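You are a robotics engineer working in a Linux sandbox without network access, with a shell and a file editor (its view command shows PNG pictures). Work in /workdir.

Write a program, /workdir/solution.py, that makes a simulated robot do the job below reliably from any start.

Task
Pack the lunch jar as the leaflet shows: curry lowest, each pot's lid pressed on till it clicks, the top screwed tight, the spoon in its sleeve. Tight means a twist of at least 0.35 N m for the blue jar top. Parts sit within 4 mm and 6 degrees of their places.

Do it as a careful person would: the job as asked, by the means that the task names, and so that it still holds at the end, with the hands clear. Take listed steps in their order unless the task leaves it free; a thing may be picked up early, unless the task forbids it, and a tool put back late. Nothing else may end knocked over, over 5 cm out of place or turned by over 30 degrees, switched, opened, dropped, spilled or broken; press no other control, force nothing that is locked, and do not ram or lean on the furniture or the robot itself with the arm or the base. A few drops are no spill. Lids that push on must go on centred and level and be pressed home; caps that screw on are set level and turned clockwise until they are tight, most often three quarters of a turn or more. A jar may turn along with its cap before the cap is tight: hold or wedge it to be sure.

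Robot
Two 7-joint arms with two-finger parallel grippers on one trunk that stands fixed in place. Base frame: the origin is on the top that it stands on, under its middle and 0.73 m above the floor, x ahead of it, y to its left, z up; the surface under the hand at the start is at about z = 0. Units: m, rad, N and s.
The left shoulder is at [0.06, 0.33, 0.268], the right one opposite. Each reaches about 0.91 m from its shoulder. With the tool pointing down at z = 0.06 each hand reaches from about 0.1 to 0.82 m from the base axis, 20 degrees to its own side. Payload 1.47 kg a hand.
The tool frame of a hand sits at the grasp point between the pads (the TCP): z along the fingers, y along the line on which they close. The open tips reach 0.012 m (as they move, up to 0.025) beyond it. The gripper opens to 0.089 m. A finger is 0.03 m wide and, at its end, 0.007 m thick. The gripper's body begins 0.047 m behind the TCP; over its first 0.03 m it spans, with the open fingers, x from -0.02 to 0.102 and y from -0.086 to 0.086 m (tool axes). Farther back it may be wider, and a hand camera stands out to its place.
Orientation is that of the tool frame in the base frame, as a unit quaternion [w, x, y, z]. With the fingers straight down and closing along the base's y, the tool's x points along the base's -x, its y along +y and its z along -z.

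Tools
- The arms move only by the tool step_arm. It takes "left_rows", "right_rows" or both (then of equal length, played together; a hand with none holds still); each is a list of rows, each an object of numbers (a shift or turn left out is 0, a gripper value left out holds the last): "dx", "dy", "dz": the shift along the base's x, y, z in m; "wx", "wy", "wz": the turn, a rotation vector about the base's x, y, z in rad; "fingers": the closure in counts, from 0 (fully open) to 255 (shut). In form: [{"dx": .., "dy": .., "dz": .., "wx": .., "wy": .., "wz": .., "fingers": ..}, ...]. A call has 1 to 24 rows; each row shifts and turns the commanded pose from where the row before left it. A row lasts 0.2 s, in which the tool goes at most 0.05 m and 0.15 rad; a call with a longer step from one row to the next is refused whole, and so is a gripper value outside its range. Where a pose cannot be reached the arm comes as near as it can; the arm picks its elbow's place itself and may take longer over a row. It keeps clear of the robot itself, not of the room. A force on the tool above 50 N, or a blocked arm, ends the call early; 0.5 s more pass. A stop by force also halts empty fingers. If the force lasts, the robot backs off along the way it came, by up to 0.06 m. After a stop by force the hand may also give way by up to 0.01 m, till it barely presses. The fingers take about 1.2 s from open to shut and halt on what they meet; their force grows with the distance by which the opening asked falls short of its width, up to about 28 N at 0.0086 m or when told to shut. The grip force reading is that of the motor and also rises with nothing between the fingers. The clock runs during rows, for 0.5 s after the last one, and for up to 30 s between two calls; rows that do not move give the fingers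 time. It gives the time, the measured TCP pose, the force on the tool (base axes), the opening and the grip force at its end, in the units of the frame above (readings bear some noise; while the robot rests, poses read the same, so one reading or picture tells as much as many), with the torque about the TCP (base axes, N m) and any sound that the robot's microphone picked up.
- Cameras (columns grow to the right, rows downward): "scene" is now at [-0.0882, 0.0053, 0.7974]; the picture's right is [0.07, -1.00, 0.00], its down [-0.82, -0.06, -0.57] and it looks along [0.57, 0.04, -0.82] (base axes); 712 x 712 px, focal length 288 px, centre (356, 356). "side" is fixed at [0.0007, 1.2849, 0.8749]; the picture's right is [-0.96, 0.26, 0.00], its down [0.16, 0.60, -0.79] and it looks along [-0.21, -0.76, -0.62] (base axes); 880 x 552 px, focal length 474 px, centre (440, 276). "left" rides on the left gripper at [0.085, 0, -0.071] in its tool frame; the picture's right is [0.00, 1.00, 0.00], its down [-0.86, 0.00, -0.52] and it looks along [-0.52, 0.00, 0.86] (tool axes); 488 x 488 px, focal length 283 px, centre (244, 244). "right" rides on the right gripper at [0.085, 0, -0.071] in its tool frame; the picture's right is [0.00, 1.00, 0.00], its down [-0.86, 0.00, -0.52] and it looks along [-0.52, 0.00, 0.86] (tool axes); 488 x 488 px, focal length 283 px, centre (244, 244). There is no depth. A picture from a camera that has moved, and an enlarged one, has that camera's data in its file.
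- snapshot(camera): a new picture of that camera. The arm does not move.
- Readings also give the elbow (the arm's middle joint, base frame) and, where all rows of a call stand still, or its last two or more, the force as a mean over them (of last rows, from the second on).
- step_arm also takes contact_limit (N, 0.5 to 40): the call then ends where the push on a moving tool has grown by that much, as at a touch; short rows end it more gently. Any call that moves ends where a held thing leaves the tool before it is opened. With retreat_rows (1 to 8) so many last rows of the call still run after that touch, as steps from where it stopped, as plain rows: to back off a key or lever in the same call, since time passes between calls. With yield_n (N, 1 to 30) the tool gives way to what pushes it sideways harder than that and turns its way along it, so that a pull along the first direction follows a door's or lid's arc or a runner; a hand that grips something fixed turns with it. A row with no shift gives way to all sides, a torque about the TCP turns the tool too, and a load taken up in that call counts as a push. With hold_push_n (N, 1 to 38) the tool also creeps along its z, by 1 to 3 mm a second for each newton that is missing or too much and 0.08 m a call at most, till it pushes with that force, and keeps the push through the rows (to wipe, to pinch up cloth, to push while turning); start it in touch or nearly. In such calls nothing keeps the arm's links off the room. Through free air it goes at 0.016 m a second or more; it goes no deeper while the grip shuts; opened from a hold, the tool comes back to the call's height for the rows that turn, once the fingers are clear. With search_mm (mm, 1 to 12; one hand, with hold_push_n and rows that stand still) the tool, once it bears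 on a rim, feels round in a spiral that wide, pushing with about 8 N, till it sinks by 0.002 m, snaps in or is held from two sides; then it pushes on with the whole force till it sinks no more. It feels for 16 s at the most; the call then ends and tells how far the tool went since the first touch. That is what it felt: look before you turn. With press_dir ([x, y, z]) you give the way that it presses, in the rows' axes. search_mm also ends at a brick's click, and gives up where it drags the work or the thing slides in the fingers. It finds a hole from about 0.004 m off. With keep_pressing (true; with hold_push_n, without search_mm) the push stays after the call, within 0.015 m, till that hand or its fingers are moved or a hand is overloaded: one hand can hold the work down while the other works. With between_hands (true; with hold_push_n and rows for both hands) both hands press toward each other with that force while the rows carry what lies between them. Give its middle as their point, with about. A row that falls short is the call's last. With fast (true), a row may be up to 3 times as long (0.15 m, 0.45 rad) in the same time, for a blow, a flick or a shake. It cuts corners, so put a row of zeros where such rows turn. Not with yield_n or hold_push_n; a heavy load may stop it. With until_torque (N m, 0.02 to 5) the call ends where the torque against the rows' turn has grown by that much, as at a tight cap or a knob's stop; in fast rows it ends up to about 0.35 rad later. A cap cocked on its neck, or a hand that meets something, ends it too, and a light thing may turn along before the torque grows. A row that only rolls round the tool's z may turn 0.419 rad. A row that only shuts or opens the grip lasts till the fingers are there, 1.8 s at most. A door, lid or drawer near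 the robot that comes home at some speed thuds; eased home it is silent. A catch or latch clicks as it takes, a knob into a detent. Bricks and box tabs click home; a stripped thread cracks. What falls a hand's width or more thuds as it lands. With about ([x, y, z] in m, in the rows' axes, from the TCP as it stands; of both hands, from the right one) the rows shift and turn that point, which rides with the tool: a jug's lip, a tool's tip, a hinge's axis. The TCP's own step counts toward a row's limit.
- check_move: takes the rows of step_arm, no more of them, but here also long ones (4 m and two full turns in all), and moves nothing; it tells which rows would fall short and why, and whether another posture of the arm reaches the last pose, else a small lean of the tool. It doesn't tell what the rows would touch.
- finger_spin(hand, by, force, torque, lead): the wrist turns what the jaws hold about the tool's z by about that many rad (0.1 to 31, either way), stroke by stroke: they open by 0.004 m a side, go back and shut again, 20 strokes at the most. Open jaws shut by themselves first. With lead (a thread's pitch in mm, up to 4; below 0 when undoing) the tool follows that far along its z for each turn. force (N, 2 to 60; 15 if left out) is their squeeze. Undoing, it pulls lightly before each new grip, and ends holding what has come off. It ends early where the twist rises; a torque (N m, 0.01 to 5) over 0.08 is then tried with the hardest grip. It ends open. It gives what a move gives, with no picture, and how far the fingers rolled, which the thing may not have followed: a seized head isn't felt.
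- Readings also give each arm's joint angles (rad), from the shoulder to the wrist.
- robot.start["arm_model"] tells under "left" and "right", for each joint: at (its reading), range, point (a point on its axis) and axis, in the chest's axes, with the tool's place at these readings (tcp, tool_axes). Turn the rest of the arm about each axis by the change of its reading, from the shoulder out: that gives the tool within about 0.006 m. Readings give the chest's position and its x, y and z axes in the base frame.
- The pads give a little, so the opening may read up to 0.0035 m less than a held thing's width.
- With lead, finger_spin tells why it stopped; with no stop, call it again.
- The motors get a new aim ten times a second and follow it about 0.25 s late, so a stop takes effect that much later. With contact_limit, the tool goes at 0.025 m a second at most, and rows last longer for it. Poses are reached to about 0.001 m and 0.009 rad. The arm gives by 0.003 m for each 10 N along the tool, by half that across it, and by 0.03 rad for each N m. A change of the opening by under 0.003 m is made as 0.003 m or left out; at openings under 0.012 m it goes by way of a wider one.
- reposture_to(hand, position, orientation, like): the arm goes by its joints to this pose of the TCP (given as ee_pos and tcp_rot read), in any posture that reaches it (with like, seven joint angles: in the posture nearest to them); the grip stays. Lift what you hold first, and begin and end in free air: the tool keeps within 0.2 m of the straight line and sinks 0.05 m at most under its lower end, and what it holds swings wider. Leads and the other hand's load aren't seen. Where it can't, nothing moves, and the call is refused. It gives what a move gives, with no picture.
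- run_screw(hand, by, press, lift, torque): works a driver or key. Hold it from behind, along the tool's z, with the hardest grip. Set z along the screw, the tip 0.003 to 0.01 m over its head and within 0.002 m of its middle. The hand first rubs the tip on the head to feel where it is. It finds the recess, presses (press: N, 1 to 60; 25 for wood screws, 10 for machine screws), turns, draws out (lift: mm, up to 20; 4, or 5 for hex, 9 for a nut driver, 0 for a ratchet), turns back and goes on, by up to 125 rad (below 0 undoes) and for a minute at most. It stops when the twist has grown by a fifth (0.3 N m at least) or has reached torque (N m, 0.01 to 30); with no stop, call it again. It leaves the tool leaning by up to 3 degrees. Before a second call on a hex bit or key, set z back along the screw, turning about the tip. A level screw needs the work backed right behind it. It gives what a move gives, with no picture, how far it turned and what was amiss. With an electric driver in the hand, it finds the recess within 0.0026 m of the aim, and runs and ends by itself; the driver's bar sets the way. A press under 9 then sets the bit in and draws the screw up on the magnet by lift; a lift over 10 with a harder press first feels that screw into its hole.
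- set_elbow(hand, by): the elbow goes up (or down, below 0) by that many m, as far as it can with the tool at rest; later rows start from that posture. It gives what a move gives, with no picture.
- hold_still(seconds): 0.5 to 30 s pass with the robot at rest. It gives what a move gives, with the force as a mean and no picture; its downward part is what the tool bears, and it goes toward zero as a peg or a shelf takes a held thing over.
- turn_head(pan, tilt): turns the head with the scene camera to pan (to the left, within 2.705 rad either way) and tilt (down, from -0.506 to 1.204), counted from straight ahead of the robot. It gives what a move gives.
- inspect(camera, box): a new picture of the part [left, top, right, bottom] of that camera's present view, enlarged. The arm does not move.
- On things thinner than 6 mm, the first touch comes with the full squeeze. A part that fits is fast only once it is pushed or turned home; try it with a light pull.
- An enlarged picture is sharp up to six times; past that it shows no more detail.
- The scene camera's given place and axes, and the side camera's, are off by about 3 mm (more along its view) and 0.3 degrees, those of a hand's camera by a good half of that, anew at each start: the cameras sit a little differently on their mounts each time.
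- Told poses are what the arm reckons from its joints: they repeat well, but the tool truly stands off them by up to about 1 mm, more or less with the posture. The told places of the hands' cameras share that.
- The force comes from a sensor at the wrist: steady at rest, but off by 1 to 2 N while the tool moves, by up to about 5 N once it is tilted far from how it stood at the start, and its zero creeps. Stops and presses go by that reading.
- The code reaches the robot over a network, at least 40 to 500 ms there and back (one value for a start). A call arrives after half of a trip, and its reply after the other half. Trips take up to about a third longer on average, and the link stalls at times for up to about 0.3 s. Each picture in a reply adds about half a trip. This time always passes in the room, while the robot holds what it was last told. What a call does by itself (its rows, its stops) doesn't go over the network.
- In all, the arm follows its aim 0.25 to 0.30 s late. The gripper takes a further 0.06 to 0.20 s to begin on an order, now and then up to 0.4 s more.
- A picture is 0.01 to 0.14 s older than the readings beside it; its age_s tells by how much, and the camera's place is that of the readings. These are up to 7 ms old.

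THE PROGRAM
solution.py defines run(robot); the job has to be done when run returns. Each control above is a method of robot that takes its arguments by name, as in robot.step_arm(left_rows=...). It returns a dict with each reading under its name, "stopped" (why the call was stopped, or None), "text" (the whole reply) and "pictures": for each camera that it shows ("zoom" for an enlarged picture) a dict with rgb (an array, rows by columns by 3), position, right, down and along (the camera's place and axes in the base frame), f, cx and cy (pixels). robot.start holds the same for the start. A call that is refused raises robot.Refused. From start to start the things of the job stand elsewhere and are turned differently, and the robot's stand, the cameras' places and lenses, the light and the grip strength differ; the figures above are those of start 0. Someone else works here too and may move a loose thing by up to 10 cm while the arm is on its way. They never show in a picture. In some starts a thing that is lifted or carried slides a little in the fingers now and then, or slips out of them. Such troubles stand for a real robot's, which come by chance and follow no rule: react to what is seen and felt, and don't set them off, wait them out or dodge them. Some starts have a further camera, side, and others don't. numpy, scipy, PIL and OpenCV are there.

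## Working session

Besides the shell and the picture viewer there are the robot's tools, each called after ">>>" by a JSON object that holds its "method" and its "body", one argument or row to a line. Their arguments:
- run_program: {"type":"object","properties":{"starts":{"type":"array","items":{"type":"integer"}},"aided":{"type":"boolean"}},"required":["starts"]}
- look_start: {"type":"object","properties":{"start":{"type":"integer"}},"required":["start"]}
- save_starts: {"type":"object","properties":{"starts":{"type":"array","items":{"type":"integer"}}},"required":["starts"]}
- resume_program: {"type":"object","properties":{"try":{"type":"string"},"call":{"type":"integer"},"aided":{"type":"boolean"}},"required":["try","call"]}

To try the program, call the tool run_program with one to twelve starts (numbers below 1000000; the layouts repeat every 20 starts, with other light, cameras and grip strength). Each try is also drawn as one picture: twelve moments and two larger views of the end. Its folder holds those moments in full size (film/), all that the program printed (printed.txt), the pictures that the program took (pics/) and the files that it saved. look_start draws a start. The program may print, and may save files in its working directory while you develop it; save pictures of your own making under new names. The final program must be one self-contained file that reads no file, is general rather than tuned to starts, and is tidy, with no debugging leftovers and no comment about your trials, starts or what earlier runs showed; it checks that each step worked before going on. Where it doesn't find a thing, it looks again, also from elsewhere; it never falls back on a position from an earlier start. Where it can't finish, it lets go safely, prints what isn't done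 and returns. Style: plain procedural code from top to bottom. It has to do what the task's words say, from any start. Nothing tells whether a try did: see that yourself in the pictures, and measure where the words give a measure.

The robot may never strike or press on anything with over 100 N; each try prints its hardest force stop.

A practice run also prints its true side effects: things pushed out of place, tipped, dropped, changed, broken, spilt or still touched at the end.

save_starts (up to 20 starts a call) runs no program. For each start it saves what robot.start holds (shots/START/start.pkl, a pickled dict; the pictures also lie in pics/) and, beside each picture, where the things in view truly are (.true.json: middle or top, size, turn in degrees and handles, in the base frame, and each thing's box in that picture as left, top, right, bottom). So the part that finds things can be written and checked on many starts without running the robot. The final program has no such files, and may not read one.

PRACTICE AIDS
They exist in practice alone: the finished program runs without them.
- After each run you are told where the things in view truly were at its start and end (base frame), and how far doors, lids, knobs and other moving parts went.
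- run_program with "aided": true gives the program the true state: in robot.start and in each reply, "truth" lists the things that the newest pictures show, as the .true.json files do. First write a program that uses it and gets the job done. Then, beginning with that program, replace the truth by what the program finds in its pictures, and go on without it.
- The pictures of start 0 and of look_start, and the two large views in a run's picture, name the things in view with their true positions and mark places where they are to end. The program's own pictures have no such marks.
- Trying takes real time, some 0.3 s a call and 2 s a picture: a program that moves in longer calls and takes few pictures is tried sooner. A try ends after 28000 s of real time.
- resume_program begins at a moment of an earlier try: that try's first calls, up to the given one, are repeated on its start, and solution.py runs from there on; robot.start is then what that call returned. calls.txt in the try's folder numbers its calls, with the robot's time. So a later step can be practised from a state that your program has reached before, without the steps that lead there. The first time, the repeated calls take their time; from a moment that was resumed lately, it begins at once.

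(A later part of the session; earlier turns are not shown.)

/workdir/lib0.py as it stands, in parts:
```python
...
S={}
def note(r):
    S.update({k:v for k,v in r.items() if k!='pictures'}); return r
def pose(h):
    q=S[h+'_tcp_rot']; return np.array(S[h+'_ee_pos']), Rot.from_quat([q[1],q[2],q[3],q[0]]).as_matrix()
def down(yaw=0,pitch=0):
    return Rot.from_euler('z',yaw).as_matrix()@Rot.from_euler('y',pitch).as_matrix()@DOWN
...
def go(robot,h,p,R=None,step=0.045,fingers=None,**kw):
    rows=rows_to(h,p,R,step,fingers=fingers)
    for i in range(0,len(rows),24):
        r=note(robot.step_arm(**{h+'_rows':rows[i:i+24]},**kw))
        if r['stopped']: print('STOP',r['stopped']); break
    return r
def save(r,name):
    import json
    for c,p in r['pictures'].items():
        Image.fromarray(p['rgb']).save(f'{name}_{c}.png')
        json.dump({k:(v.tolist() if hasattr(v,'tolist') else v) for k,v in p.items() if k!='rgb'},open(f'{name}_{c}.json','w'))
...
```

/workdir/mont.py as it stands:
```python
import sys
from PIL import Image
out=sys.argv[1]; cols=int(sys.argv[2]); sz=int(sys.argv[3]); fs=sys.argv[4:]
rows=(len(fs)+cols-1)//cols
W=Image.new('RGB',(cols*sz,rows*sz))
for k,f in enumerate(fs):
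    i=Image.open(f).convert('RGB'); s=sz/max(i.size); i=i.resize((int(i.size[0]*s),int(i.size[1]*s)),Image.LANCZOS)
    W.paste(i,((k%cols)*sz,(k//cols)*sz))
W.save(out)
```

View /workdir/pics/m.png

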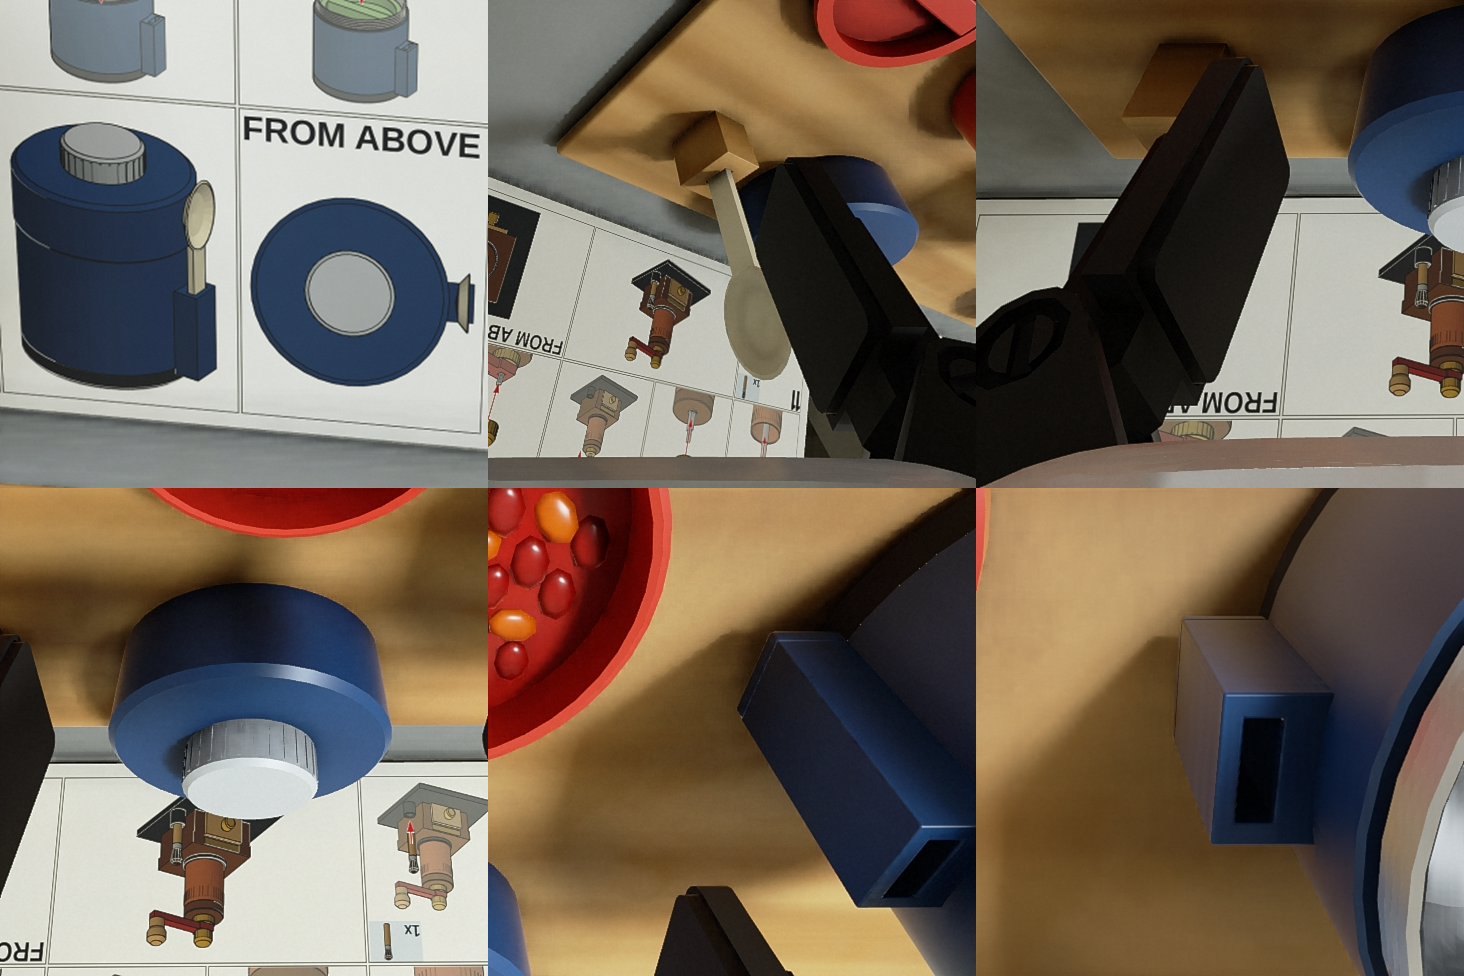

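View /workdir/pics/m2.png

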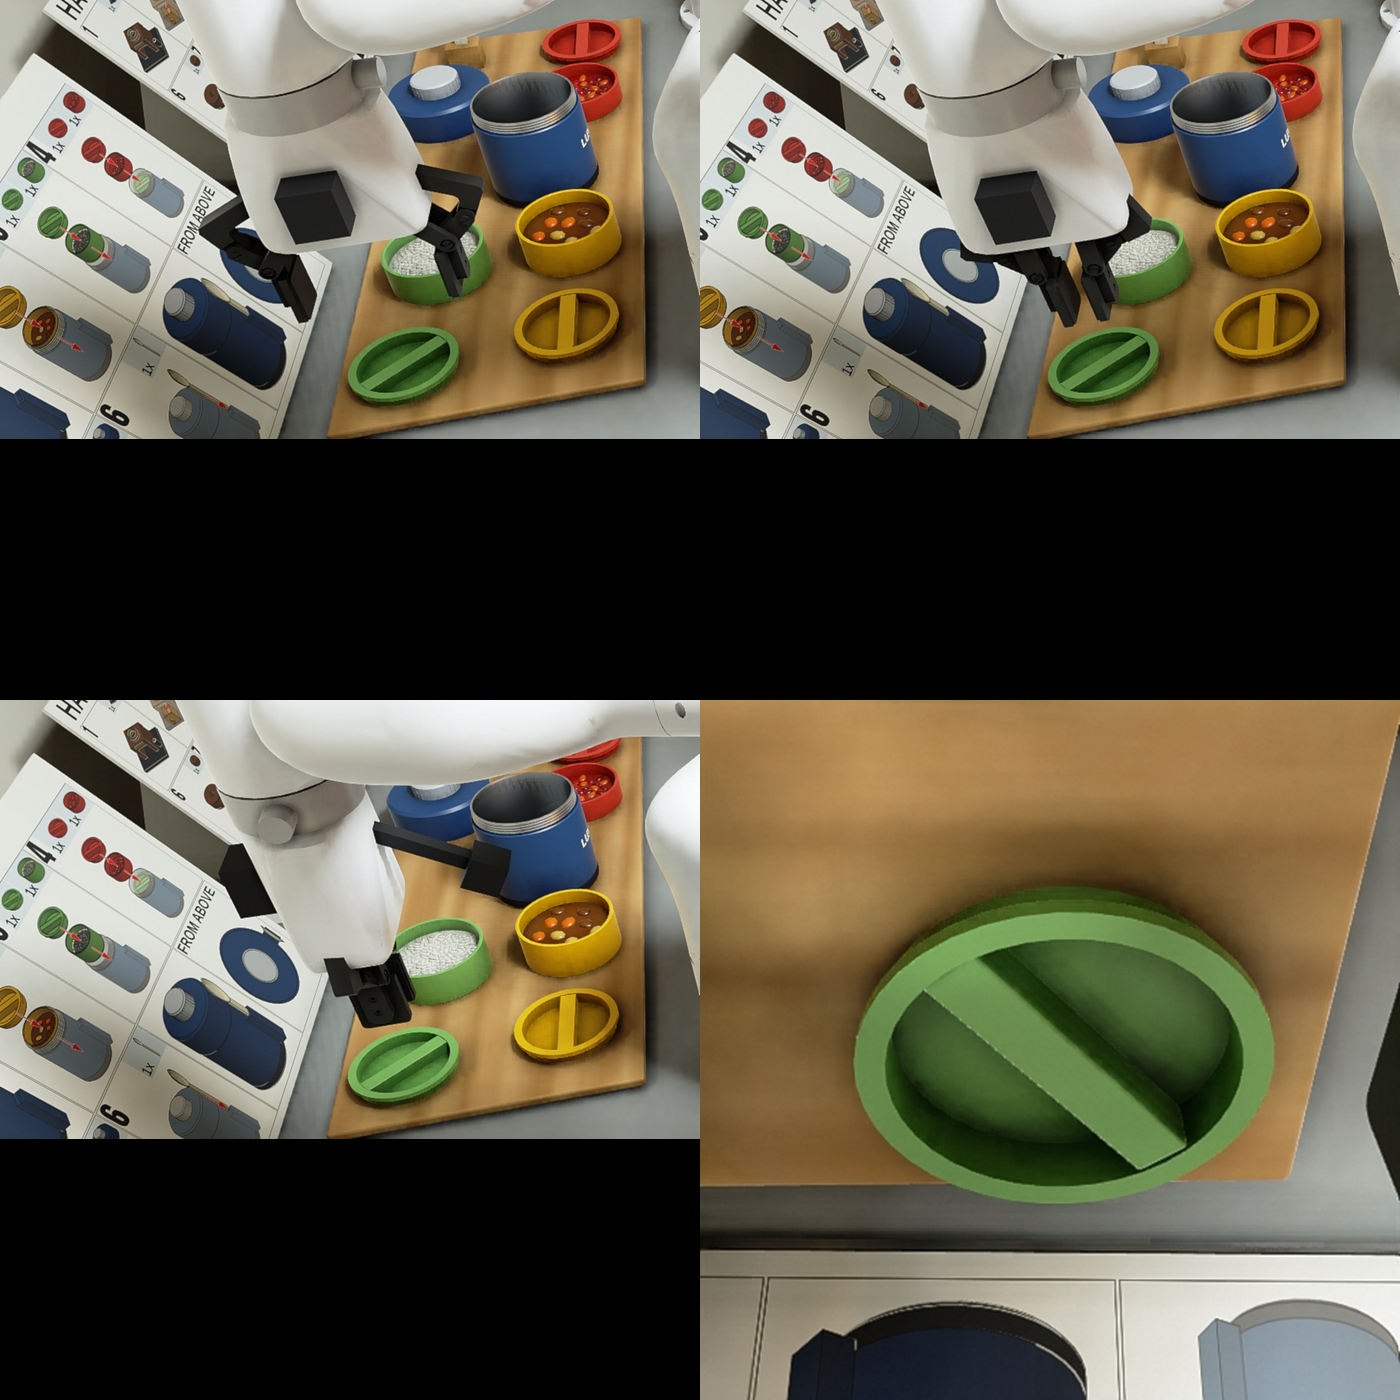

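```bash
cd /workdir; cat > dev.py <<'E'
import numpy as np, json, pickle, glob, cv2
from PIL import Image
from scipy.spatial.transform import Rotation as Rot
np.set_printoptions(precision=4,suppress=True,linewidth=160)
def load(fn):
    fn=fn[:-4] if fn.endswith('.png') else fn
    p=json.load(open(fn+'.json'))
    for k in ('position','right','down','along'): p[k]=np.array(p[k])
    p['rgb']=np.array(Image.open(fn+'.png').convert('RGB')); return p
def ray(p,u,v): return p['along']+p['right']*(u-p['cx'])/p['f']+p['down']*(v-p['cy'])/p['f']
def onz(p,u,v,z):
    d=ray(p,u,v); return p['position']+d*(z-p['position'][2])/d[2]
def proj(p,X):
    d=np.asarray(X)-p['position']; z=d@p['along']; return np.stack([p['cx']+p['f']*(d@p['right'])/z,p['cy']+p['f']*(d@p['down'])/z],-1)
def tri(obs):
    A=np.zeros((3,3)); b=np.zeros(3)
    for p,u,v in obs:
        d=ray(p,u,v); d/=np.linalg.norm(d); M=np.eye(3)-np.outer(d,d); A+=M; b+=M@p['position']
    return np.linalg.solve(A,b)
def ortho(p,z,x0,x1,y0,y1,res):
    xs=np.arange(x1,x0,-res); ys=np.arange(y1,y0,-res)
    X,Y=np.meshgrid(xs,ys,indexing='ij'); uv=proj(p,np.stack([X,Y,np.full_like(X,z)],-1))-0.5
    return cv2.remap(p['rgb'],uv[...,0].astype('f4'),uv[...,1].astype('f4'),cv2.INTER_LINEAR)
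def start(s): return pickle.load(open(f'/workdir/shots/{s}/start.pkl','rb'))
def truth(s):
    T={}
    for f in glob.glob(f'/workdir/shots/{s}/pics/*.true.json'):
        for t in json.load(open(f))['things']: T[t['name']]=t
    return T
def fk(m,q,base=np.array([0,0,0.268])):
    R=np.eye(3); t=np.zeros(3); pts=[]; axs=[]
    for i in range(7):
        P=np.array(m['point'][i]); a=np.array(m['axis'][i]); a=a/np.linalg.norm(a)
        pts.append(R@P+t+base); axs.append(R@a)
        Q=Rot.from_rotvec(a*(q[i]-m['at'][i])).as_matrix()
        t=R@(P-Q@P)+t; R=R@Q
    return R@np.array(m['tcp'])+t+base, R@np.array(m['tool_axes']).T, np.array(pts), np.array(axs)
E
python3 - <<'E'
from dev import *
ims=[]
for s in (0,9,5,17):
    p=start(s)['pictures']['scene']
    o=ortho(p,0,-0.3,0.9,-1.0,0.6,0.0025).copy()
    for y in np.arange(-1,0.61,0.1): cv2.line(o,(int((0.6-y)/0.0025),0),(int((0.6-y)/0.0025),480),(255,0,0) if abs(y)<1e-6 else (0,255,255),1)
    for x in np.arange(-0.3,0.91,0.1): cv2.line(o,(0,int((0.9-x)/0.0025)),(640,int((0.9-x)/0.0025)),(255,0,0) if abs(x)<1e-6 else (0,255,255),1)
    ims.append(o[:480,:640])
Image.fromarray(np.vstack([np.hstack(ims[:2]),np.hstack(ims[2:])])).save('pics/m.png')
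m=start(0)['arm_model']['right']
for q in ([1.033, -2.016, -1.038, 2.81, -1.229, 1.977, -3.056],[1.796, -1.065, -1.086, 2.899, -1.203, 1.201, -1.497],[0.946, -0.398, -0.735, 2.552, -0.094, 1.417, -2.777]):
    t,R,P,A=fk(m,q); print(t,P[2:].round(3).tolist())
E
```

```text
[ 0.3072 -0.4025  0.1505] [[-0.075, -0.557, 0.142], [-0.043, -0.59, 0.166], [0.211, -0.475, 0.379], [0.211, -0.475, 0.379], [0.284, -0.418, 0.298]]
[ 0.2705 -0.1498  0.1003] [[0.117, -0.58, 0.41], [0.16, -0.558, 0.431], [0.226, -0.225, 0.344], [0.226, -0.225, 0.344], [0.24, -0.149, 0.247]]
[ 0.272  -0.2677  0.1559] [[-0.006, -0.422, 0.538], [0.043, -0.414, 0.553], [0.338, -0.296, 0.404], [0.338, -0.296, 0.404], [0.349, -0.269, 0.284]]
```

View /workdir/pics/m.png

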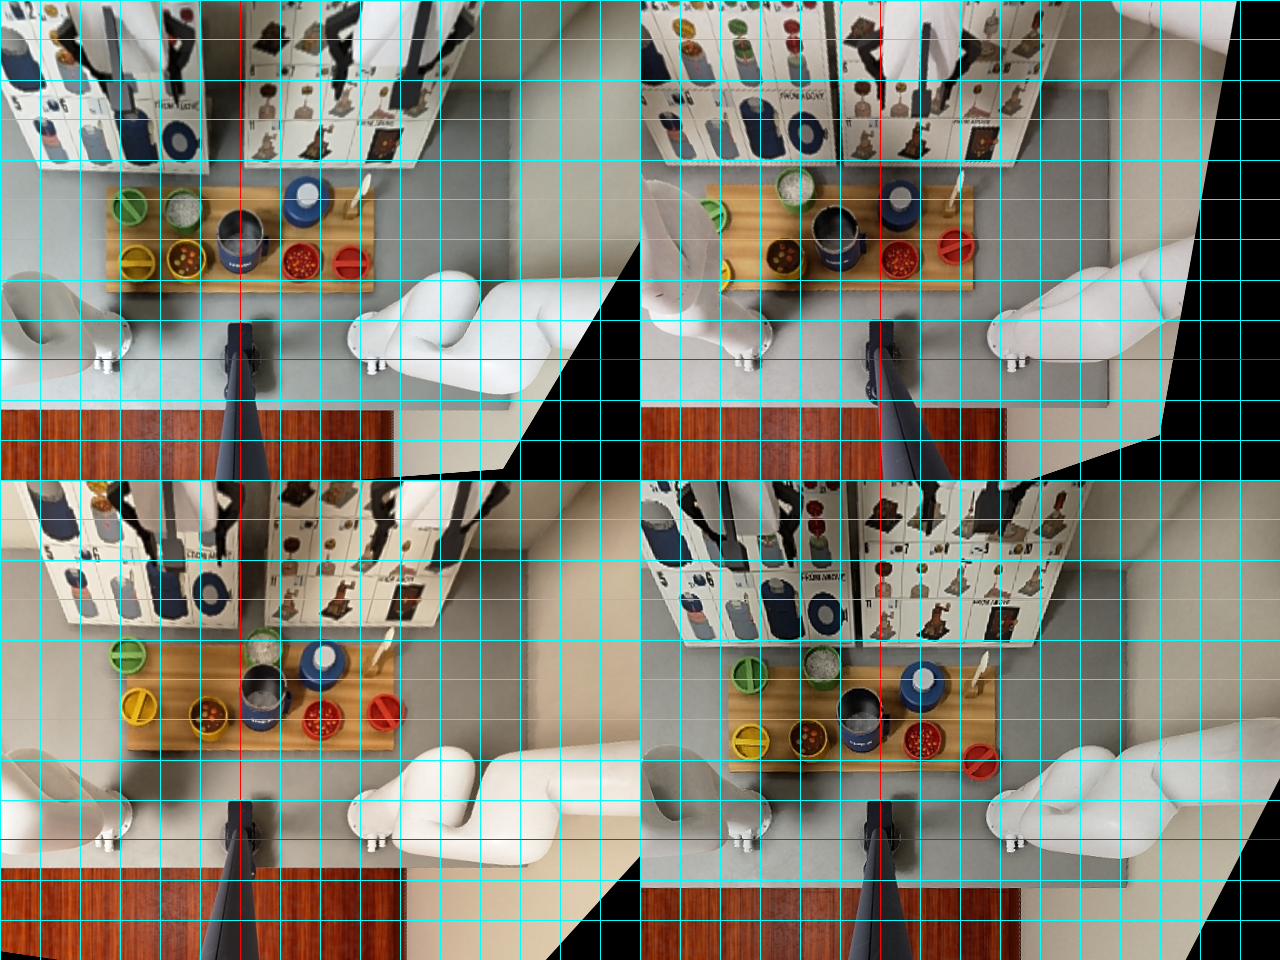

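```bash
cd /workdir; cat lib0.py > solution.py; cat >> solution.py <<'E'
def run(robot):
    note(robot.start)
    h='right'
    def rep(n): print(n,S[h+'_ee_pos'],S[h+'_joint angles'],S[h+'_elbow'],S['time_s'],[l for l in S['text'].split('\n') if 'allow' in l], S['stopped'])
    go(robot,'left',[0.3,0.4,0.3],down(1))
    rep('start')
    r=note(robot.set_elbow(hand=h,by=0.1)); rep('elbow'); print(r['text'][:300])
    for p,yaw in (([0.3,-0.2,0.2],0),([0.3,-0.2,0.2],-1.5),([0.2,-0.27,0.2],-1.5),([0.2,-0.27,0.08],-1.5),([0.3,-0.36,0.2],-1.5),([0.3,-0.36,0.2],-3),([0.3,-0.05,0.25],-3),([0.3,-0.05,0.25],-1.5),([0.3,-0.05,0.25],0),([0.3,-0.36,0.25],0),([0.3,-0.36,0.25],-1.5),([0.3,-0.2,0.2],-1.5)):
        go(robot,h,p,down(yaw)); rep(str(yaw))
    r=robot.check_move(right_rows=[dict(wz=1.5),dict(wz=1.0),dict(wz=0.5)]); print({k:v for k,v in r.items() if k!='pictures'})
    r=robot.check_move(right_rows=[dict(dx=-0.15,dy=-0.1),dict(dz=-0.15),dict(dx=-0.03)]); print(r['text'])
    r=note(robot.reposture_to(hand=h,position=[0.3,-0.2,0.25],orientation=[0,0,1,0],like=[0.5,-0.5,0,2.2,0,1.4,-2.6])); rep('repos'); print(r['text'][:200])
    r=note(robot.reposture_to(hand=h,position=[0.3,-0.2,0.25],orientation=[0,0.7071,-0.7071,0],like=[0.5,-0.5,0,2.2,0,1.4,2.0])); rep('repos'); print(r['text'][:200])
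    r=note(robot.step_arm(right_rows=[dict(wz=0.4)]*8)); rep('roll')
    r=note(robot.step_arm(right_rows=[dict()]*8)); rep('still'); print(r['text']); print(r.keys())
E
```

```text
(no output)
```

>>> {"method": "run_program", "body": {
  "starts": [5],
  "aided": true
}}

```text
start 5: the program ran to its end; ended at 48 s after 20 calls; force stops 0; side effects: none; picture: runs/005_start5/film.png
truly, at the start (base frame, m): lunch jar middle [0.315, -0.057, 0.064], turned -90.0 degrees; yellow curry pot middle [0.285, 0.075, 0.032], turned -90.0 degrees; green rice pot middle [0.448, -0.055, 0.03], turned -158.0 degrees; red relish pot middle [0.285, -0.195, 0.025], turned -90.0 degrees; lunch spoon middle [0.415, -0.314, 0.076], turned -90.0 degrees; yellow pot lid middle [0.319, 0.247, 0.019], turned -19.0 degrees; green pot lid middle [0.444, 0.274, 0.019], turned 91.0 degrees; red pot lid middle [0.306, -0.352, 0.019], turned -147.0 degrees; blue jar top middle [0.415, -0.195, 0.039], turned -90.0 degrees; hand mill leaflet middle [0.627, -0.27, 0.133], turned -90.0 degrees; beech board middle [0.35, -0.05, 0.021], turned -90.0 degrees; lunch jar leaflet middle [0.627, 0.214, 0.133], turned -92.0 degrees
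truly, at the end (base frame, m): lunch jar middle [0.315, -0.057, 0.064], turned -90.0 degrees; yellow curry pot middle [0.285, 0.075, 0.032], turned -90.0 degrees; green rice pot middle [0.448, -0.055, 0.03], turned -158.0 degrees; red relish pot middle [0.285, -0.195, 0.025], turned -90.0 degrees; lunch spoon middle [0.415, -0.314, 0.076], turned -90.0 degrees; yellow pot lid middle [0.319, 0.247, 0.019], turned -19.0 degrees; green pot lid middle [0.444, 0.274, 0.019], turned 91.0 degrees; red pot lid middle [0.306, -0.352, 0.019], turned -147.0 degrees; blue jar top middle [0.415, -0.195, 0.039], turned -90.0 degrees; beech board middle [0.35, -0.05, 0.021], turned -90.0 degrees; hand mill leaflet middle [0.627, -0.27, 0.133], turned -90.0 degrees; teal t-shirt middle [0.171, 0.69, 0.022], its own corners (two of the hem, then the upper outer ends) [[0.121, 0.667, 0.003], [0.175, 0.696, 0.002], [0.204, 0.628, 0.001], [0.128, 0.805, 0.002]], the middle of its top edge [0.217, 0.725, 0.002], 22% lying open; lunch jar leaflet middle [0.627, 0.214, 0.133], turned -92.0 degrees
body; short by 0.063 m and 0.0 rad; no clear posture reaches the last pose from here)
repos [0.2998, -0.2001, 0.2498] [0.827, -0.747, -0.26, 2.583, -0.185, 1.292, -2.459] [-0.04, -0.4579, 0.5171] 37.6 [] None
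time_s: 37.6
left_ee_pos: [0.3009, 0.3994, 0.3008]
left_tcp_rot: [0.001, -0.479, 0.878, 0.0]
left_wrist_force: [-0.1, 0.1, -0.1]
left_torque: [0.0, -0.01, 0.0]
left_gripper_width: 0.0887
left_grasp_fo
repos [0.3003, -0.2, 0.2502] [0.115, -0.756, 0.302, 2.58, 0.213, 1.299, 1.85] [-0.1049, -0.3327, 0.5159] 43.4 [] None
time_s: 43.4
left_ee_pos: [0.3009, 0.3994, 0.3008]
left_tcp_rot: [0.001, -0.479, 0.878, 0.0]
left_wrist_force: [-0.1, 0.1, -0.2]
left_torque: [-0.02, -0.02, 0.0]
left_gripper_width: 0.0887
left_grasp_
roll [0.2998, -0.2002, 0.2504] [0.915, -0.766, -0.332, 2.58, -0.232, 1.307, -0.904] [-0.029, -0.473, 0.5139] 45.7 ["right joints allow a turn about the tool's z of: [5.061, -3.316]"] None
still [0.2997, -0.2001, 0.25] [0.911, -0.764, -0.33, 2.58, -0.23, 1.306, -0.899] [-0.0291, -0.472, 0.5141] 48.0 ["right joints allow a turn about the tool's z of: [5.061, -3.316]"] None
time_s: 48.0
left_ee_pos: [0.3009, 0.3994, 0.3008]
left_tcp_rot: [0.001, -0.479, 0.878, 0.0]
left_wrist_force: [-0.1, 0.0, -0.1]
left_mean force: [-0.04, -0.03, -0.04]
left_torque: [0.0, -0.01, 0.0]
left_gripper_width: 0.0887
left_grasp_force: 0.2
left_joint angles: [0.305, -0.89, -0.382, 2.477, -0.295, 1.518, -2.07]
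left_elbow: [-0.1219, 0.408, 0.4902]
right_ee_pos: [0.2997, -0.2001, 0.25]
right_tcp_rot: [-0.002, 0.686, 0.728, 0.0]
right_wrist_force: [0.0, -0.2, 0.0]
right_mean force: [-0.01, -0.17, 0.03]
right_torque: [0.04, 0.0, 0.0]
right_gripper_width: 0.0887
right_grasp_force: 0.1
right_joint angles: [0.911, -0.764, -0.33, 2.58, -0.23, 1.306, -0.899]
right_elbow: [-0.0291, -0.472, 0.5141]
right joints allow a turn about the tool's z of: [5.061, -3.316]
chest position: [-0.0, 0.0, 0.2681]
chest axes: [[1.0, 0.0, 0.0], [0.0, 1.0, 0.0], [0.0, 0.0, 1.0]]
head pan, tilt: [-0.147, 1.005]
dict_keys(['stopped', 'text', 'time_s', 'left_ee_pos', 'left_tcp_rot', 'left_wrist_force', 'left_mean force', 'left_torque', 'left_gripper_width', 'left_grasp_force', 'left_joint angles', 'left_elbow', 'right_ee_pos', 'right_tcp_rot', 'right_wrist_force', 'right_mean force', 'right_torque', 'right_gripper_width', 'right_grasp_force', 'right_joint angles', 'right_elbow', "right joints allow a turn about the tool's z of", 'chest position', 'chest axes', 'head pan, tilt', 'truth', 'pictures'])
```

```bash
cd /workdir; head -c 5200 runs/005_start5/printed.txt | cut -c1-700 | grep -v '^left_'
```

```text
start [0.3884, -0.2512, 0.3329] [1.29, -0.724, -0.726, 2.166, -0.456, 1.562, -2.436] [0.0479, -0.4978, 0.514] 3.0 ["left joints allow a turn about the tool's z of: [2.443, -6.283]"] None
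elbow [0.3885, -0.251, 0.3325] [0.609, -0.503, -0.284, 2.192, -0.138, 1.438, -2.768] [-0.0112, -0.398, 0.549] 4.6 [] None
time_s: 4.6
0 [0.3001, -0.2005, 0.201] [0.658, -0.695, -0.145, 2.709, -0.105, 1.122, -2.552] [-0.0521, -0.4261, 0.526] 6.2 ["right joints allow a turn about the tool's z of: [6.283, -1.571]"] None
-1.5 [0.3001, -0.2003, 0.1992] [0.316, -0.691, 0.162, 2.71, 0.115, 1.121, -1.25] [-0.0821, -0.3682, 0.5269] 9.1 ["right joints allow a turn about the tool's z of: [5.061, -3.142]"] None
-1.5 [0.2, -0.2696, 0.1999] [0.311, -1.335, 0.068, 2.96, 0.07, 1.508, -1.314] [-0.2009, -0.41, 0.3879] 10.5 ["right joints allow a turn about the tool's z of: [2.094, -0.175]"] None
-1.5 [0.2007, -0.2694, 0.0812] [1.239, -2.007, -1.216, 3.161, -1.204, 2.005, -0.382] [0.0181, -0.604, 0.161] 13.1 ["right joints allow a turn about the tool's z of: [2.443, 0.0]"] None
-1.5 [0.2991, -0.3613, 0.1997] [1.304, -1.648, -0.86, 2.667, -0.948, 1.946, -0.723] [0.0209, -0.625, 0.2801] 14.8 ["right joints allow a turn about the tool's z of: [6.109, -2.443]"] None
-3 [0.2996, -0.3602, 0.1993] [1.037, -1.349, -0.834, 2.707, -0.813, 1.651, 0.579] [-0.0479, -0.5891, 0.3669] 17.7 ["right joints allow a turn about the tool's z of: [4.538, -4.014]"] None
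-3 [0.3015, -0.051, 0.2497] [1.768, -0.52, -0.777, 2.316, -0.379, 1.236, 1.052] [0.1179, -0.4341, 0.541] 20.6 ["right joints allow a turn about the tool's z of: [2.269, -4.712]"] None
-1.5 [0.3003, -0.049, 0.2496] [2.093, -0.738, -0.981, 2.29, -0.604, 1.361, -0.243] [0.1849, -0.4599, 0.5039] 24.3 ["right joints allow a turn about the tool's z of: [3.665, -3.316]"] None
0 [0.2997, -0.05, 0.2502] [2.344, -1.04, -1.038, 2.258, -0.843, 1.588, -1.525] [0.26, -0.47, 0.4392] 27.3 ["right joints allow a turn about the tool's z of: [5.236, -1.745]"] None
0 [0.2992, -0.3601, 0.2495] [1.548, -1.717, -0.709, 2.52, -0.885, 2.154, -2.065] [0.0868, -0.626, 0.265] 29.5 ["right joints allow a turn about the tool's z of: [6.283, -1.222]"] None
-1.5 [0.3004, -0.3603, 0.2494] [1.203, -1.396, -0.749, 2.559, -0.759, 1.834, -0.836] [-0.008, -0.606, 0.3569] 32.4 ["right joints allow a turn about the tool's z of: [6.283, -2.793]"] None
-1.5 [0.3006, -0.1992, 0.2003] [1.552, -1.079, -0.843, 2.649, -0.724, 1.433, -0.456] [0.0939, -0.5719, 0.4372] 34.0 ["right joints allow a turn about the tool's z of: [5.061, -3.142]"] None
{'stopped': None, 'text': 'every row is in reach', 'every row is in reach': '', 'truth': [{'name': 'lunch jar', 'centre': [0.315, -0.057, 0.064], 'size': [0.118, 0.104, 0.104], 'yaw': -90.0, 'tilt': 0, 'foot_top_z': [0.012, 0.116]}, {'name': 'yellow curry pot', 'centre': [0.285, 0.075, 0.032], 'size': [0.09, 0.09, 0.04], 'yaw': -90.0, 'tilt': 0, 'foot_top_z': [0.012, 0.052]}, {'name': 'green rice pot', 'centre': [0.448, -0.055, 0.03], 'size': [0.09, 0.09, 0.036], 'yaw': -158.0, 'tilt': 0, 'foot_top_z': [0.012, 0.048]}, {'name': 'red relish pot', 'centre': [0.285, -0.195, 0.025], 'size': [0.09, 0.09, 0.026], 'yaw': -90.0, 'tilt': 0, 'foot_top_z': [0.012, 0.038]}, {'name': 'lunch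 spoon', 'cent
right hand would fall short: row 1, 2, 3 (row 1: the arm would meet the robot's body; short by 0.063 m and 0.0 rad; no clear posture reaches the last pose from here)
repos [0.2998, -0.2001, 0.2498]
```

```bash
cd /workdir; python3 - <<'E'
from dev import *
m=start(5)['arm_model']['right']
DOWN=np.array([[-1.,0,0],[0,1,0],[0,0,-1]])
def down(y): return Rot.from_euler('z',y).as_matrix()@DOWN
def step(q,p,R):
    for _ in range(5):
        t,Q,P,A=fk(m,q); J=np.vstack([np.cross(A,t-P).T,A.T]); e=np.r_[p-t,Rot.from_matrix(R@Q.T).as_rotvec()]
        q=q+np.linalg.pinv(J)@e
    return q
data=[([0.3885,-0.251,0.3325],0,[0.609, -0.503, -0.284, 2.192, -0.138, 1.438, -2.768]),([0.3,-0.2,0.2],0,[0.658, -0.695, -0.145, 2.709, -0.105, 1.122, -2.552]),([0.3,-0.2,0.2],-1.5,[0.316, -0.691, 0.162, 2.71, 0.115, 1.121, -1.25]),([0.2,-0.27,0.2],-1.5,[0.311, -1.335, 0.068, 2.96, 0.07, 1.508, -1.314]),([0.2,-0.27,0.08],-1.5,[1.239, -2.007, -1.216, 3.161, -1.204, 2.005, -0.382]),([0.3,-0.36,0.2],-1.5,[1.304, -1.648, -0.86, 2.667, -0.948, 1.946, -0.723]),([0.3,-0.36,0.2],-3,[1.037, -1.349, -0.834, 2.707, -0.813, 1.651, 0.579]),([0.3,-0.05,0.25],-3,[1.768, -0.52, -0.777, 2.316, -0.379, 1.236, 1.052]),([0.3,-0.05,0.25],-1.5,[2.093, -0.738, -0.981, 2.29, -0.604, 1.361, -0.243]),([0.3,-0.05,0.25],0,[2.344, -1.04, -1.038, 2.258, -0.843, 1.588, -1.525]),([0.3,-0.36,0.25],0,[1.548, -1.717, -0.709, 2.52, -0.885, 2.154, -2.065])]
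for (p0,y0,q0),(p1,y1,q1) in zip(data,data[1:]):
    q=np.array(q0)
    for s in np.linspace(0,1,20)[1:]: q=step(q,np.array(p0)*(1-s)+np.array(p1)*s,down(y0*(1-s)+y1*s))
    print((q-q1).round(2))
d='runs/004_start0/'
b=load(d+'b_sleeve_zoom'); c=load(d+'c_sleeve_zoom')
print('sleeve')
for (ub,vb),(uc,vc) in (((920,827),(1225,693)),((860,906),(1212,843)),((942,906),(1314,845)),((928,840),(1245,718)),((960,840),(1286,718)),((912,898),(1276,823)),((882,898),(1234,823)),((772,632),(1183,617)),((738,712),(1174,738))):
    print(tri([(b,ub-488,vb-488),(c,uc-976,vc-488)]))
for z in (0.07,0.072,0.074):
    print(z,[onz(c,u-976,v-488,z)[:2].round(4).tolist() for u,v in ((1225,693),(1212,843),(1245,718),(1286,718),(1276,823),(1234,823))])
t=load(d+'b_top_zoom')
# top: near points of circles
for n,(u,v),r in (('foot',(250,583),0.053),('shoulder',(250,662),0.053),('disc',(250,677),0.05),('knobfoot',(250,719),0.022),('knobedge',(250,758),0.022)):
    dd=ray(t,u,v-488); X=t['position']+dd*((0.379-r-t['position'][0])/dd[0]); print(n,X)
tt=load('runs/003_start0/t_top_zoom'); print('knob dia',onz(tt,651-488,733-488,0.063)-onz(tt,828-488,733-488,0.063),'top dia',onz(tt,559-488,733-488,0.047)-onz(tt,919-488,733-488,0.047))
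tj=load('runs/003_start0/t_jar_zoom'); print('jar',onz(tj,352,75,0.116),onz(tj,352,410,0.116),onz(tj,352,82,0.116),onz(tj,352,404,0.116),'floor',[onz(tj,315,139,z)-onz(tj,315,345,z) for z in (0.014,0.02)])
tp=load('runs/003_start0/t_rpot_zoom'); print('pot',[onz(tp,738-488,v,0.038) for v in (69,75,82,406,412,419)])
tl=load('runs/003_start0/t_rlid_zoom'); print('lid',[onz(tl,1226-976,v,0.026) for v in (79,103,219,270,386,410)])
ts=load('runs/003_start0/t_spoon_zoom'); print('spoon',[onz(ts,u,v-488,0.115) for u,v in ((230,624),(230,846),(277,735))],'stand',[onz(ts,u,v-488,0.042) for u,v in ((192,646),(307,818))])
g=load(d+'d_glid_zoom'); k=488/700
for n,(u,v) in (('far rim inner',(1064,1176)),('far floor',(1064,1143)),('near rim',(1064,912)),('near flange low',(1064,899)),('near foot',(1064,886))):
    dd=ray(g,(u-700)*k,(v-700)*k); print(n,[ (g['position']+dd*((x-g['position'][0])/dd[0]))[2].round(4) for x in (0.371+0.0383,0.371-0.045,0.371-0.042)])
E
cd runs/004_start0; python3 ../../mont.py ../../pics/m.png 2 600 a_spoon_zoom.png c_spoon_zoom.png
```

```text
[-0.01  0.    0.01  0.    0.01 -0.   -0.  ]
[ 0. -0. -0.  0. -0. -0.  0.]
[ 0.01  0.01 -0.   -0.01 -0.01 -0.    0.  ]
[-0.88  0.71  1.32  0.13  1.32 -0.86 -0.92]
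[ 0.18 -0.18  0.03 -0.03 -0.06  0.19  0.13]
[-0. -0.  0. -0.  0. -0. -0.]
[ 0.  0.  0. -0.  0.  0.  0.]
[-0.   -0.    0.01  0.   -0.    0.    0.  ]
[ 0. -0. -0. -0.  0.  0. -0.]
[ 0.    0.01 -0.   -0.    0.   -0.   -0.  ]
sleeve
[ 0.2549 -0.0629  0.0758]
[ 0.2766 -0.0626  0.0757]
[ 0.277  -0.0471  0.0753]
[ 0.2583 -0.0596  0.0755]
[ 0.2585 -0.0538  0.0752]
[ 0.274  -0.0536  0.0754]
[ 0.2737 -0.0598  0.0759]
[ 0.255  -0.0623  0.0167]
[ 0.277  -0.0626  0.0178]
0.07 [[0.2561, -0.0618], [0.2789, -0.0618], [0.2597, -0.0586], [0.2597, -0.0526], [0.2757, -0.0522], [0.2757, -0.0587]]
0.072 [[0.2556, -0.0621], [0.2782, -0.0621], [0.2592, -0.0589], [0.2591, -0.053], [0.2749, -0.0527], [0.275, -0.059]]
0.074 [[0.2551, -0.0625], [0.2774, -0.0624], [0.2586, -0.0593], [0.2586, -0.0534], [0.2742, -0.0531], [0.2743, -0.0594]]
foot [ 0.326  -0.1542  0.0112]
shoulder [ 0.326  -0.1536  0.0449]
disc [ 0.329  -0.1536  0.0485]
knobfoot [ 0.357  -0.1539  0.0471]
knobedge [ 0.357  -0.1536  0.0613]
knob dia [ 0.0001 -0.0483  0.    ] top dia [ 0.0003 -0.105   0.    ]
jar [0.2158 0.0012 0.116 ] [0.313  0.0012 0.116 ] [0.2178 0.0012 0.116 ] [0.3113 0.0012 0.116 ] floor [array([-0.0932,  0.    ,  0.    ]), array([-0.0913,  0.    ,  0.    ])]
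pot [array([ 0.1898, -0.1438,  0.038 ]), array([ 0.1913, -0.1438,  0.038 ]), array([ 0.1931, -0.1438,  0.038 ]), array([ 0.276 , -0.1432,  0.038 ]), array([ 0.2775, -0.1432,  0.038 ]), array([ 0.2793, -0.1431,  0.038 ])]
lid [array([ 0.1898, -0.2664,  0.026 ]), array([ 0.1962, -0.2664,  0.026 ]), array([ 0.2276, -0.2664,  0.026 ]), array([ 0.2414, -0.2664,  0.026 ]), array([ 0.2727, -0.2664,  0.026 ]), array([ 0.2792, -0.2664,  0.026 ])]
spoon [array([ 0.3479, -0.2662,  0.115 ]), array([ 0.3822, -0.2662,  0.115 ]), array([ 0.3651, -0.2589,  0.115 ])] stand [array([ 0.3469, -0.2751,  0.042 ]), array([ 0.3825, -0.2513,  0.042 ])]
far rim inner [np.float64(0.0242), np.float64(0.0831), np.float64(0.0809)]
far floor [np.float64(0.015), np.float64(0.0778), np.float64(0.0756)]
near rim [np.float64(-0.0749), np.float64(0.0267), np.float64(0.0231)]
near flange low [np.float64(-0.0818), np.float64(0.0228), np.float64(0.019)]
near foot [np.float64(-0.089), np.float64(0.0187), np.float64(0.0148)]
```

View /workdir/pics/m.png

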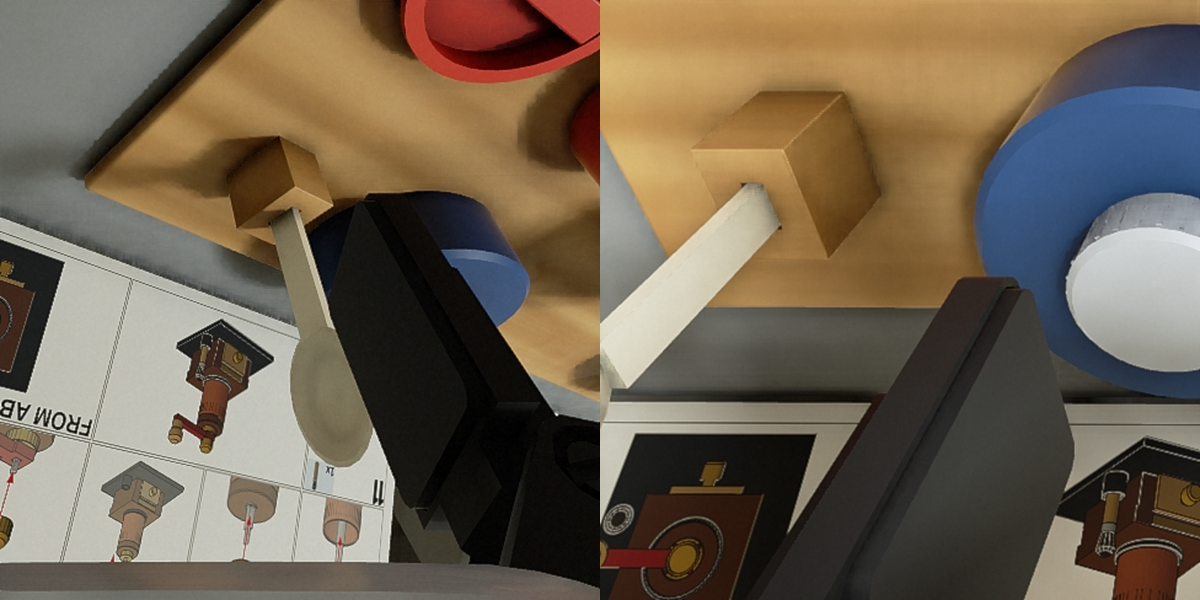

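```bash
cd /workdir; cat >> lib0.py <<'E'
def rep(h,n):
    extra=[l for l in S['text'].split('\n') if not l.startswith(('left_','right_','chest','head','time_s','left joints','right joints'))]
    print(n,S['time_s'],S[h+'_ee_pos'],'F',S[h+'_wrist_force'],'T',S[h+'_torque'],'w',S[h+'_gripper_width'],S[h+'_grasp_force'],extra)
def grip(robot,h,w):
    return note(robot.step_arm(**{h+'_rows':[dict(fingers=float(np.clip(255*(1-w/0.0888),0,255)))]}))
def tr(robot,*names):
    r=robot.snapshot(camera='scene')
    for t in r['truth']:
        if any(n in t['name'] for n in names): print('   ',t['name'],t['centre'],t['yaw'],t['tilt'],t['foot_top_z'])
E
cat lib0.py > solution.py; cat >> solution.py <<'E'
def pot(robot,h,lid,yaw,pot,top,col,jyaw):
    R=down(yaw)
    go(robot,h,[*lid,0.2],R); grip(robot,h,0.034)
    go(robot,h,[*lid,0.06],R); rep(h,'above'); save(robot.snapshot(camera=h),col+'_above')
    go(robot,h,[*lid,0.03],R,contact_limit=3); rep(h,'touch')
    p=pose(h)[0]; go(robot,h,[*lid,p[2]+0.002],R); rep(h,'back')
    grip(robot,h,0); rep(h,'grip')
    go(robot,h,[*lid,0.11],R); rep(h,'lift'); save(robot.snapshot(camera=h),col+'_held')
    go(robot,h,[*pot,0.11],R); save(robot.snapshot(camera=h),col+'_over')
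    go(robot,h,[*pot,top+0.035],R); rep(h,'near'); save(robot.snapshot(camera=h),col+'_near')
    go(robot,h,[*pot,top+0.005],R,contact_limit=3); rep(h,'touch'); tr(robot,col)
    note(robot.step_arm(**{h+'_rows':[{}]*8},hold_push_n=15)); rep(h,'press15')
    note(robot.step_arm(**{h+'_rows':[{}]*8},hold_push_n=32)); rep(h,'press32'); tr(robot,col)
    go(robot,h,[*pot,0.2],R); rep(h,'lift'); note(robot.hold_still(seconds=0.5)); print(S[h+'_mean force']); save(robot.snapshot(camera=h),col+'_pot')
    R=down(jyaw)
    go(robot,h,[0.265,0,0.2],R); save(robot.snapshot(camera=h),col+'_jar')
    go(robot,h,[0.265,0,0.05],R,contact_limit=4); rep(h,'in'); tr(robot,col,'lunch jar')
    save(robot.snapshot(camera=h),col+'_in')
    grip(robot,h,0.024); rep(h,'open')
    go(robot,h,[0.265,0,0.22],R); rep(h,'out'); save(robot.snapshot(camera=h),col+'_out')
def run(robot):
    note(robot.start)
    note(robot.set_elbow(hand='right',by=0.1))
    go(robot,'right',[0.33,-0.3,0.3],down(-1))
    pot(robot,'left',[0.235,0.25],np.pi/2,[0.235,0.125],0.052,'yellow',np.pi/2)
    pot(robot,'left',[0.371,0.268],np.radians(39),[0.355,0.134],0.048,'green',np.pi/2)
    go(robot,'left',[0.3,0.3,0.3],down(1))
    pot(robot,'right',[0.235,-0.268],-np.pi/2,[0.235,-0.145],0.038,'red',-np.pi/2)
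E
```

```text
(no output)
```

>>> {"method": "run_program", "body": {
  "starts": [0],
  "aided": true
}}

```text
start 0: the program ran to its end; ended at 127 s after 90 calls; force stops 0; side effects: none; picture: runs/006_start0/film.png
truly, at the start (base frame, m): lunch jar middle [0.265, -0.007, 0.064], turned -90.0 degrees; yellow curry pot middle [0.235, 0.125, 0.032], turned -90.0 degrees; green rice pot middle [0.355, 0.134, 0.03], turned 89.0 degrees; red relish pot middle [0.235, -0.145, 0.025], turned -90.0 degrees; lunch spoon middle [0.365, -0.264, 0.076], turned -90.0 degrees; yellow pot lid middle [0.235, 0.25, 0.019], turned -90.0 degrees; green pot lid middle [0.371, 0.268, 0.019], turned 39.0 degrees; red pot lid middle [0.235, -0.268, 0.019], turned -90.0 degrees; blue jar top middle [0.379, -0.156, 0.039], turned 175.0 degrees; lunch jar leaflet middle [0.567, 0.284, 0.133], turned -92.0 degrees; hand mill leaflet middle [0.577, -0.22, 0.133], turned -90.0 degrees; beech board middle [0.3, 0.0, 0.021], turned -90.0 degrees
truly, at the end (base frame, m): lunch jar middle [0.265, -0.007, 0.064], turned -90.0 degrees; yellow curry pot middle [0.237, 0.122, 0.032], turned -90.0 degrees; green rice pot middle [0.266, -0.001, 0.052], turned 140.0 degrees; red relish pot middle [0.266, -0.001, 0.087], turned -90.0 degrees; lunch spoon middle [0.365, -0.265, 0.076], turned -90.0 degrees; yellow pot lid middle [0.265, -0.002, 0.027], turned -90.0 degrees; green pot lid middle [0.266, -0.001, 0.067], turned 90.0 degrees; red pot lid middle [0.266, -0.001, 0.097], turned -90.0 degrees; blue jar top middle [0.379, -0.156, 0.039], turned 175.0 degrees; beech board middle [0.3, 0.0, 0.021], turned -90.0 degrees; lunch jar leaflet middle [0.567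, 0.284, 0.133], turned -92.0 degrees; hand mill leaflet middle [0.577, -0.22, 0.133], turned -90.0 degrees
ot
touch 97.1 [0.2354, -0.2683, 0.0386] F [-0.2, 0.2, 1.6] T [0.03, 0.0, 0.01] w 0.0344 0.0 ["stopped in row 1 (right hand): the force on the tool changed by as much as was asked; the commanded pose now lies on the row's line, as far along as the tool got"]
back 98.1 [0.2342, -0.2677, 0.0403] F [-0.1, -0.1, 0.1] T [0.02, -0.01, 0.0] w 0.0344 0.0 []
grip 99.8 [0.2345, -0.2676, 0.0404] F [0.0, -0.3, 0.1] T [0.04, 0.01, 0.0] w 0.0141 28.0 []
lift 101.0 [0.235, -0.2681, 0.1095] F [-0.1, 0.3, -0.2] T [-0.04, -0.01, 0.01] w 0.0141 27.9 []
near 104.7 [0.2349, -0.1459, 0.0733] F [-0.3, -0.1, 0.0] T [0.02, -0.04, 0.01] w 0.0141 28.2 []
STOP stopped in row 1 (right hand): the force on the tool changed by as much as was asked; the commanded pose now lies on the row's line, as far along as the tool got
touch 106.8 [0.2343, -0.1459, 0.0635] F [0.4, 0.1, -0.2] T [0.01, 0.06, 0.01] w 0.0141 27.9 ["stopped in row 1 (right hand): the force on the tool changed by as much as was asked; the commanded pose now lies on the row's line, as far along as the tool got"]
    red relish pot [0.235, -0.146, 0.025] -90.0 0 [0.012, 0.038]
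    red pot lid [0.235, -0.146, 0.043] -90.0 1 [0.035, 0.05]
press15 109.7 [0.2358, -0.144, 0.0561] F [-2.5, -2.9, 15.8] T [0.04, 0.12, 0.03] w 0.0141 27.8 ['heard: snap']
press32 112.2 [0.2367, -0.1429, 0.0563] F [-5.2, -6.1, 30.8] T [-0.06, 0.18, 0.01] w 0.0141 27.8 []
    red relish pot [0.237, -0.143, 0.025] -90.0 0 [0.012, 0.038]
    red pot lid [0.237, -0.143, 0.035] -90.0 0 [0.028, 0.042]
lift 114.2 [0.2326, -0.1476, 0.1885] F [0.0, 0.4, -1.8] T [-0.04, 0.0, 0.01] w 0.0141 27.8 []
[-0.06, -0.02, -1.86]
STOP stopped in row 3 (right hand): the force on the tool changed by as much as was asked; the commanded pose now lies on the row's line, as far along as the tool got
in 122.7 [0.2654, -0.0001, 0.1186] F [-0.6, 0.1, 0.3] T [0.08, 0.05, 0.01] w 0.0141 27.9 ["stopped in row 3 (right hand): the force on the tool changed by as much as was asked; the commanded pose now lies on the row's line, as far along as the tool got"]
    lunch jar [0.265, -0.007, 0.064] -90.0 0 [0.012, 0.116]
    red relish pot [0.266, -0.001, 0.087] -90.0 0 [0.074, 0.1]
    red pot lid [0.266, -0.001, 0.097] -90.0 0 [0.09, 0.104]
    lunch jar leaflet [0.567, 0.284, 0.133] -92.0 0 [0.0, 0.265]
open 125.1 [0.2655, -0.0002, 0.1185] F [-0.1, -0.1, 0.5] T [0.02, -0.01, 0.01] w 0.0239 0.1 []
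out 126.5 [0.2652, -0.0004, 0.2201] F [-0.2, 0.2, 0.2] T [-0.03, -0.02, 0.01] w 0.0239 0.0 []
```

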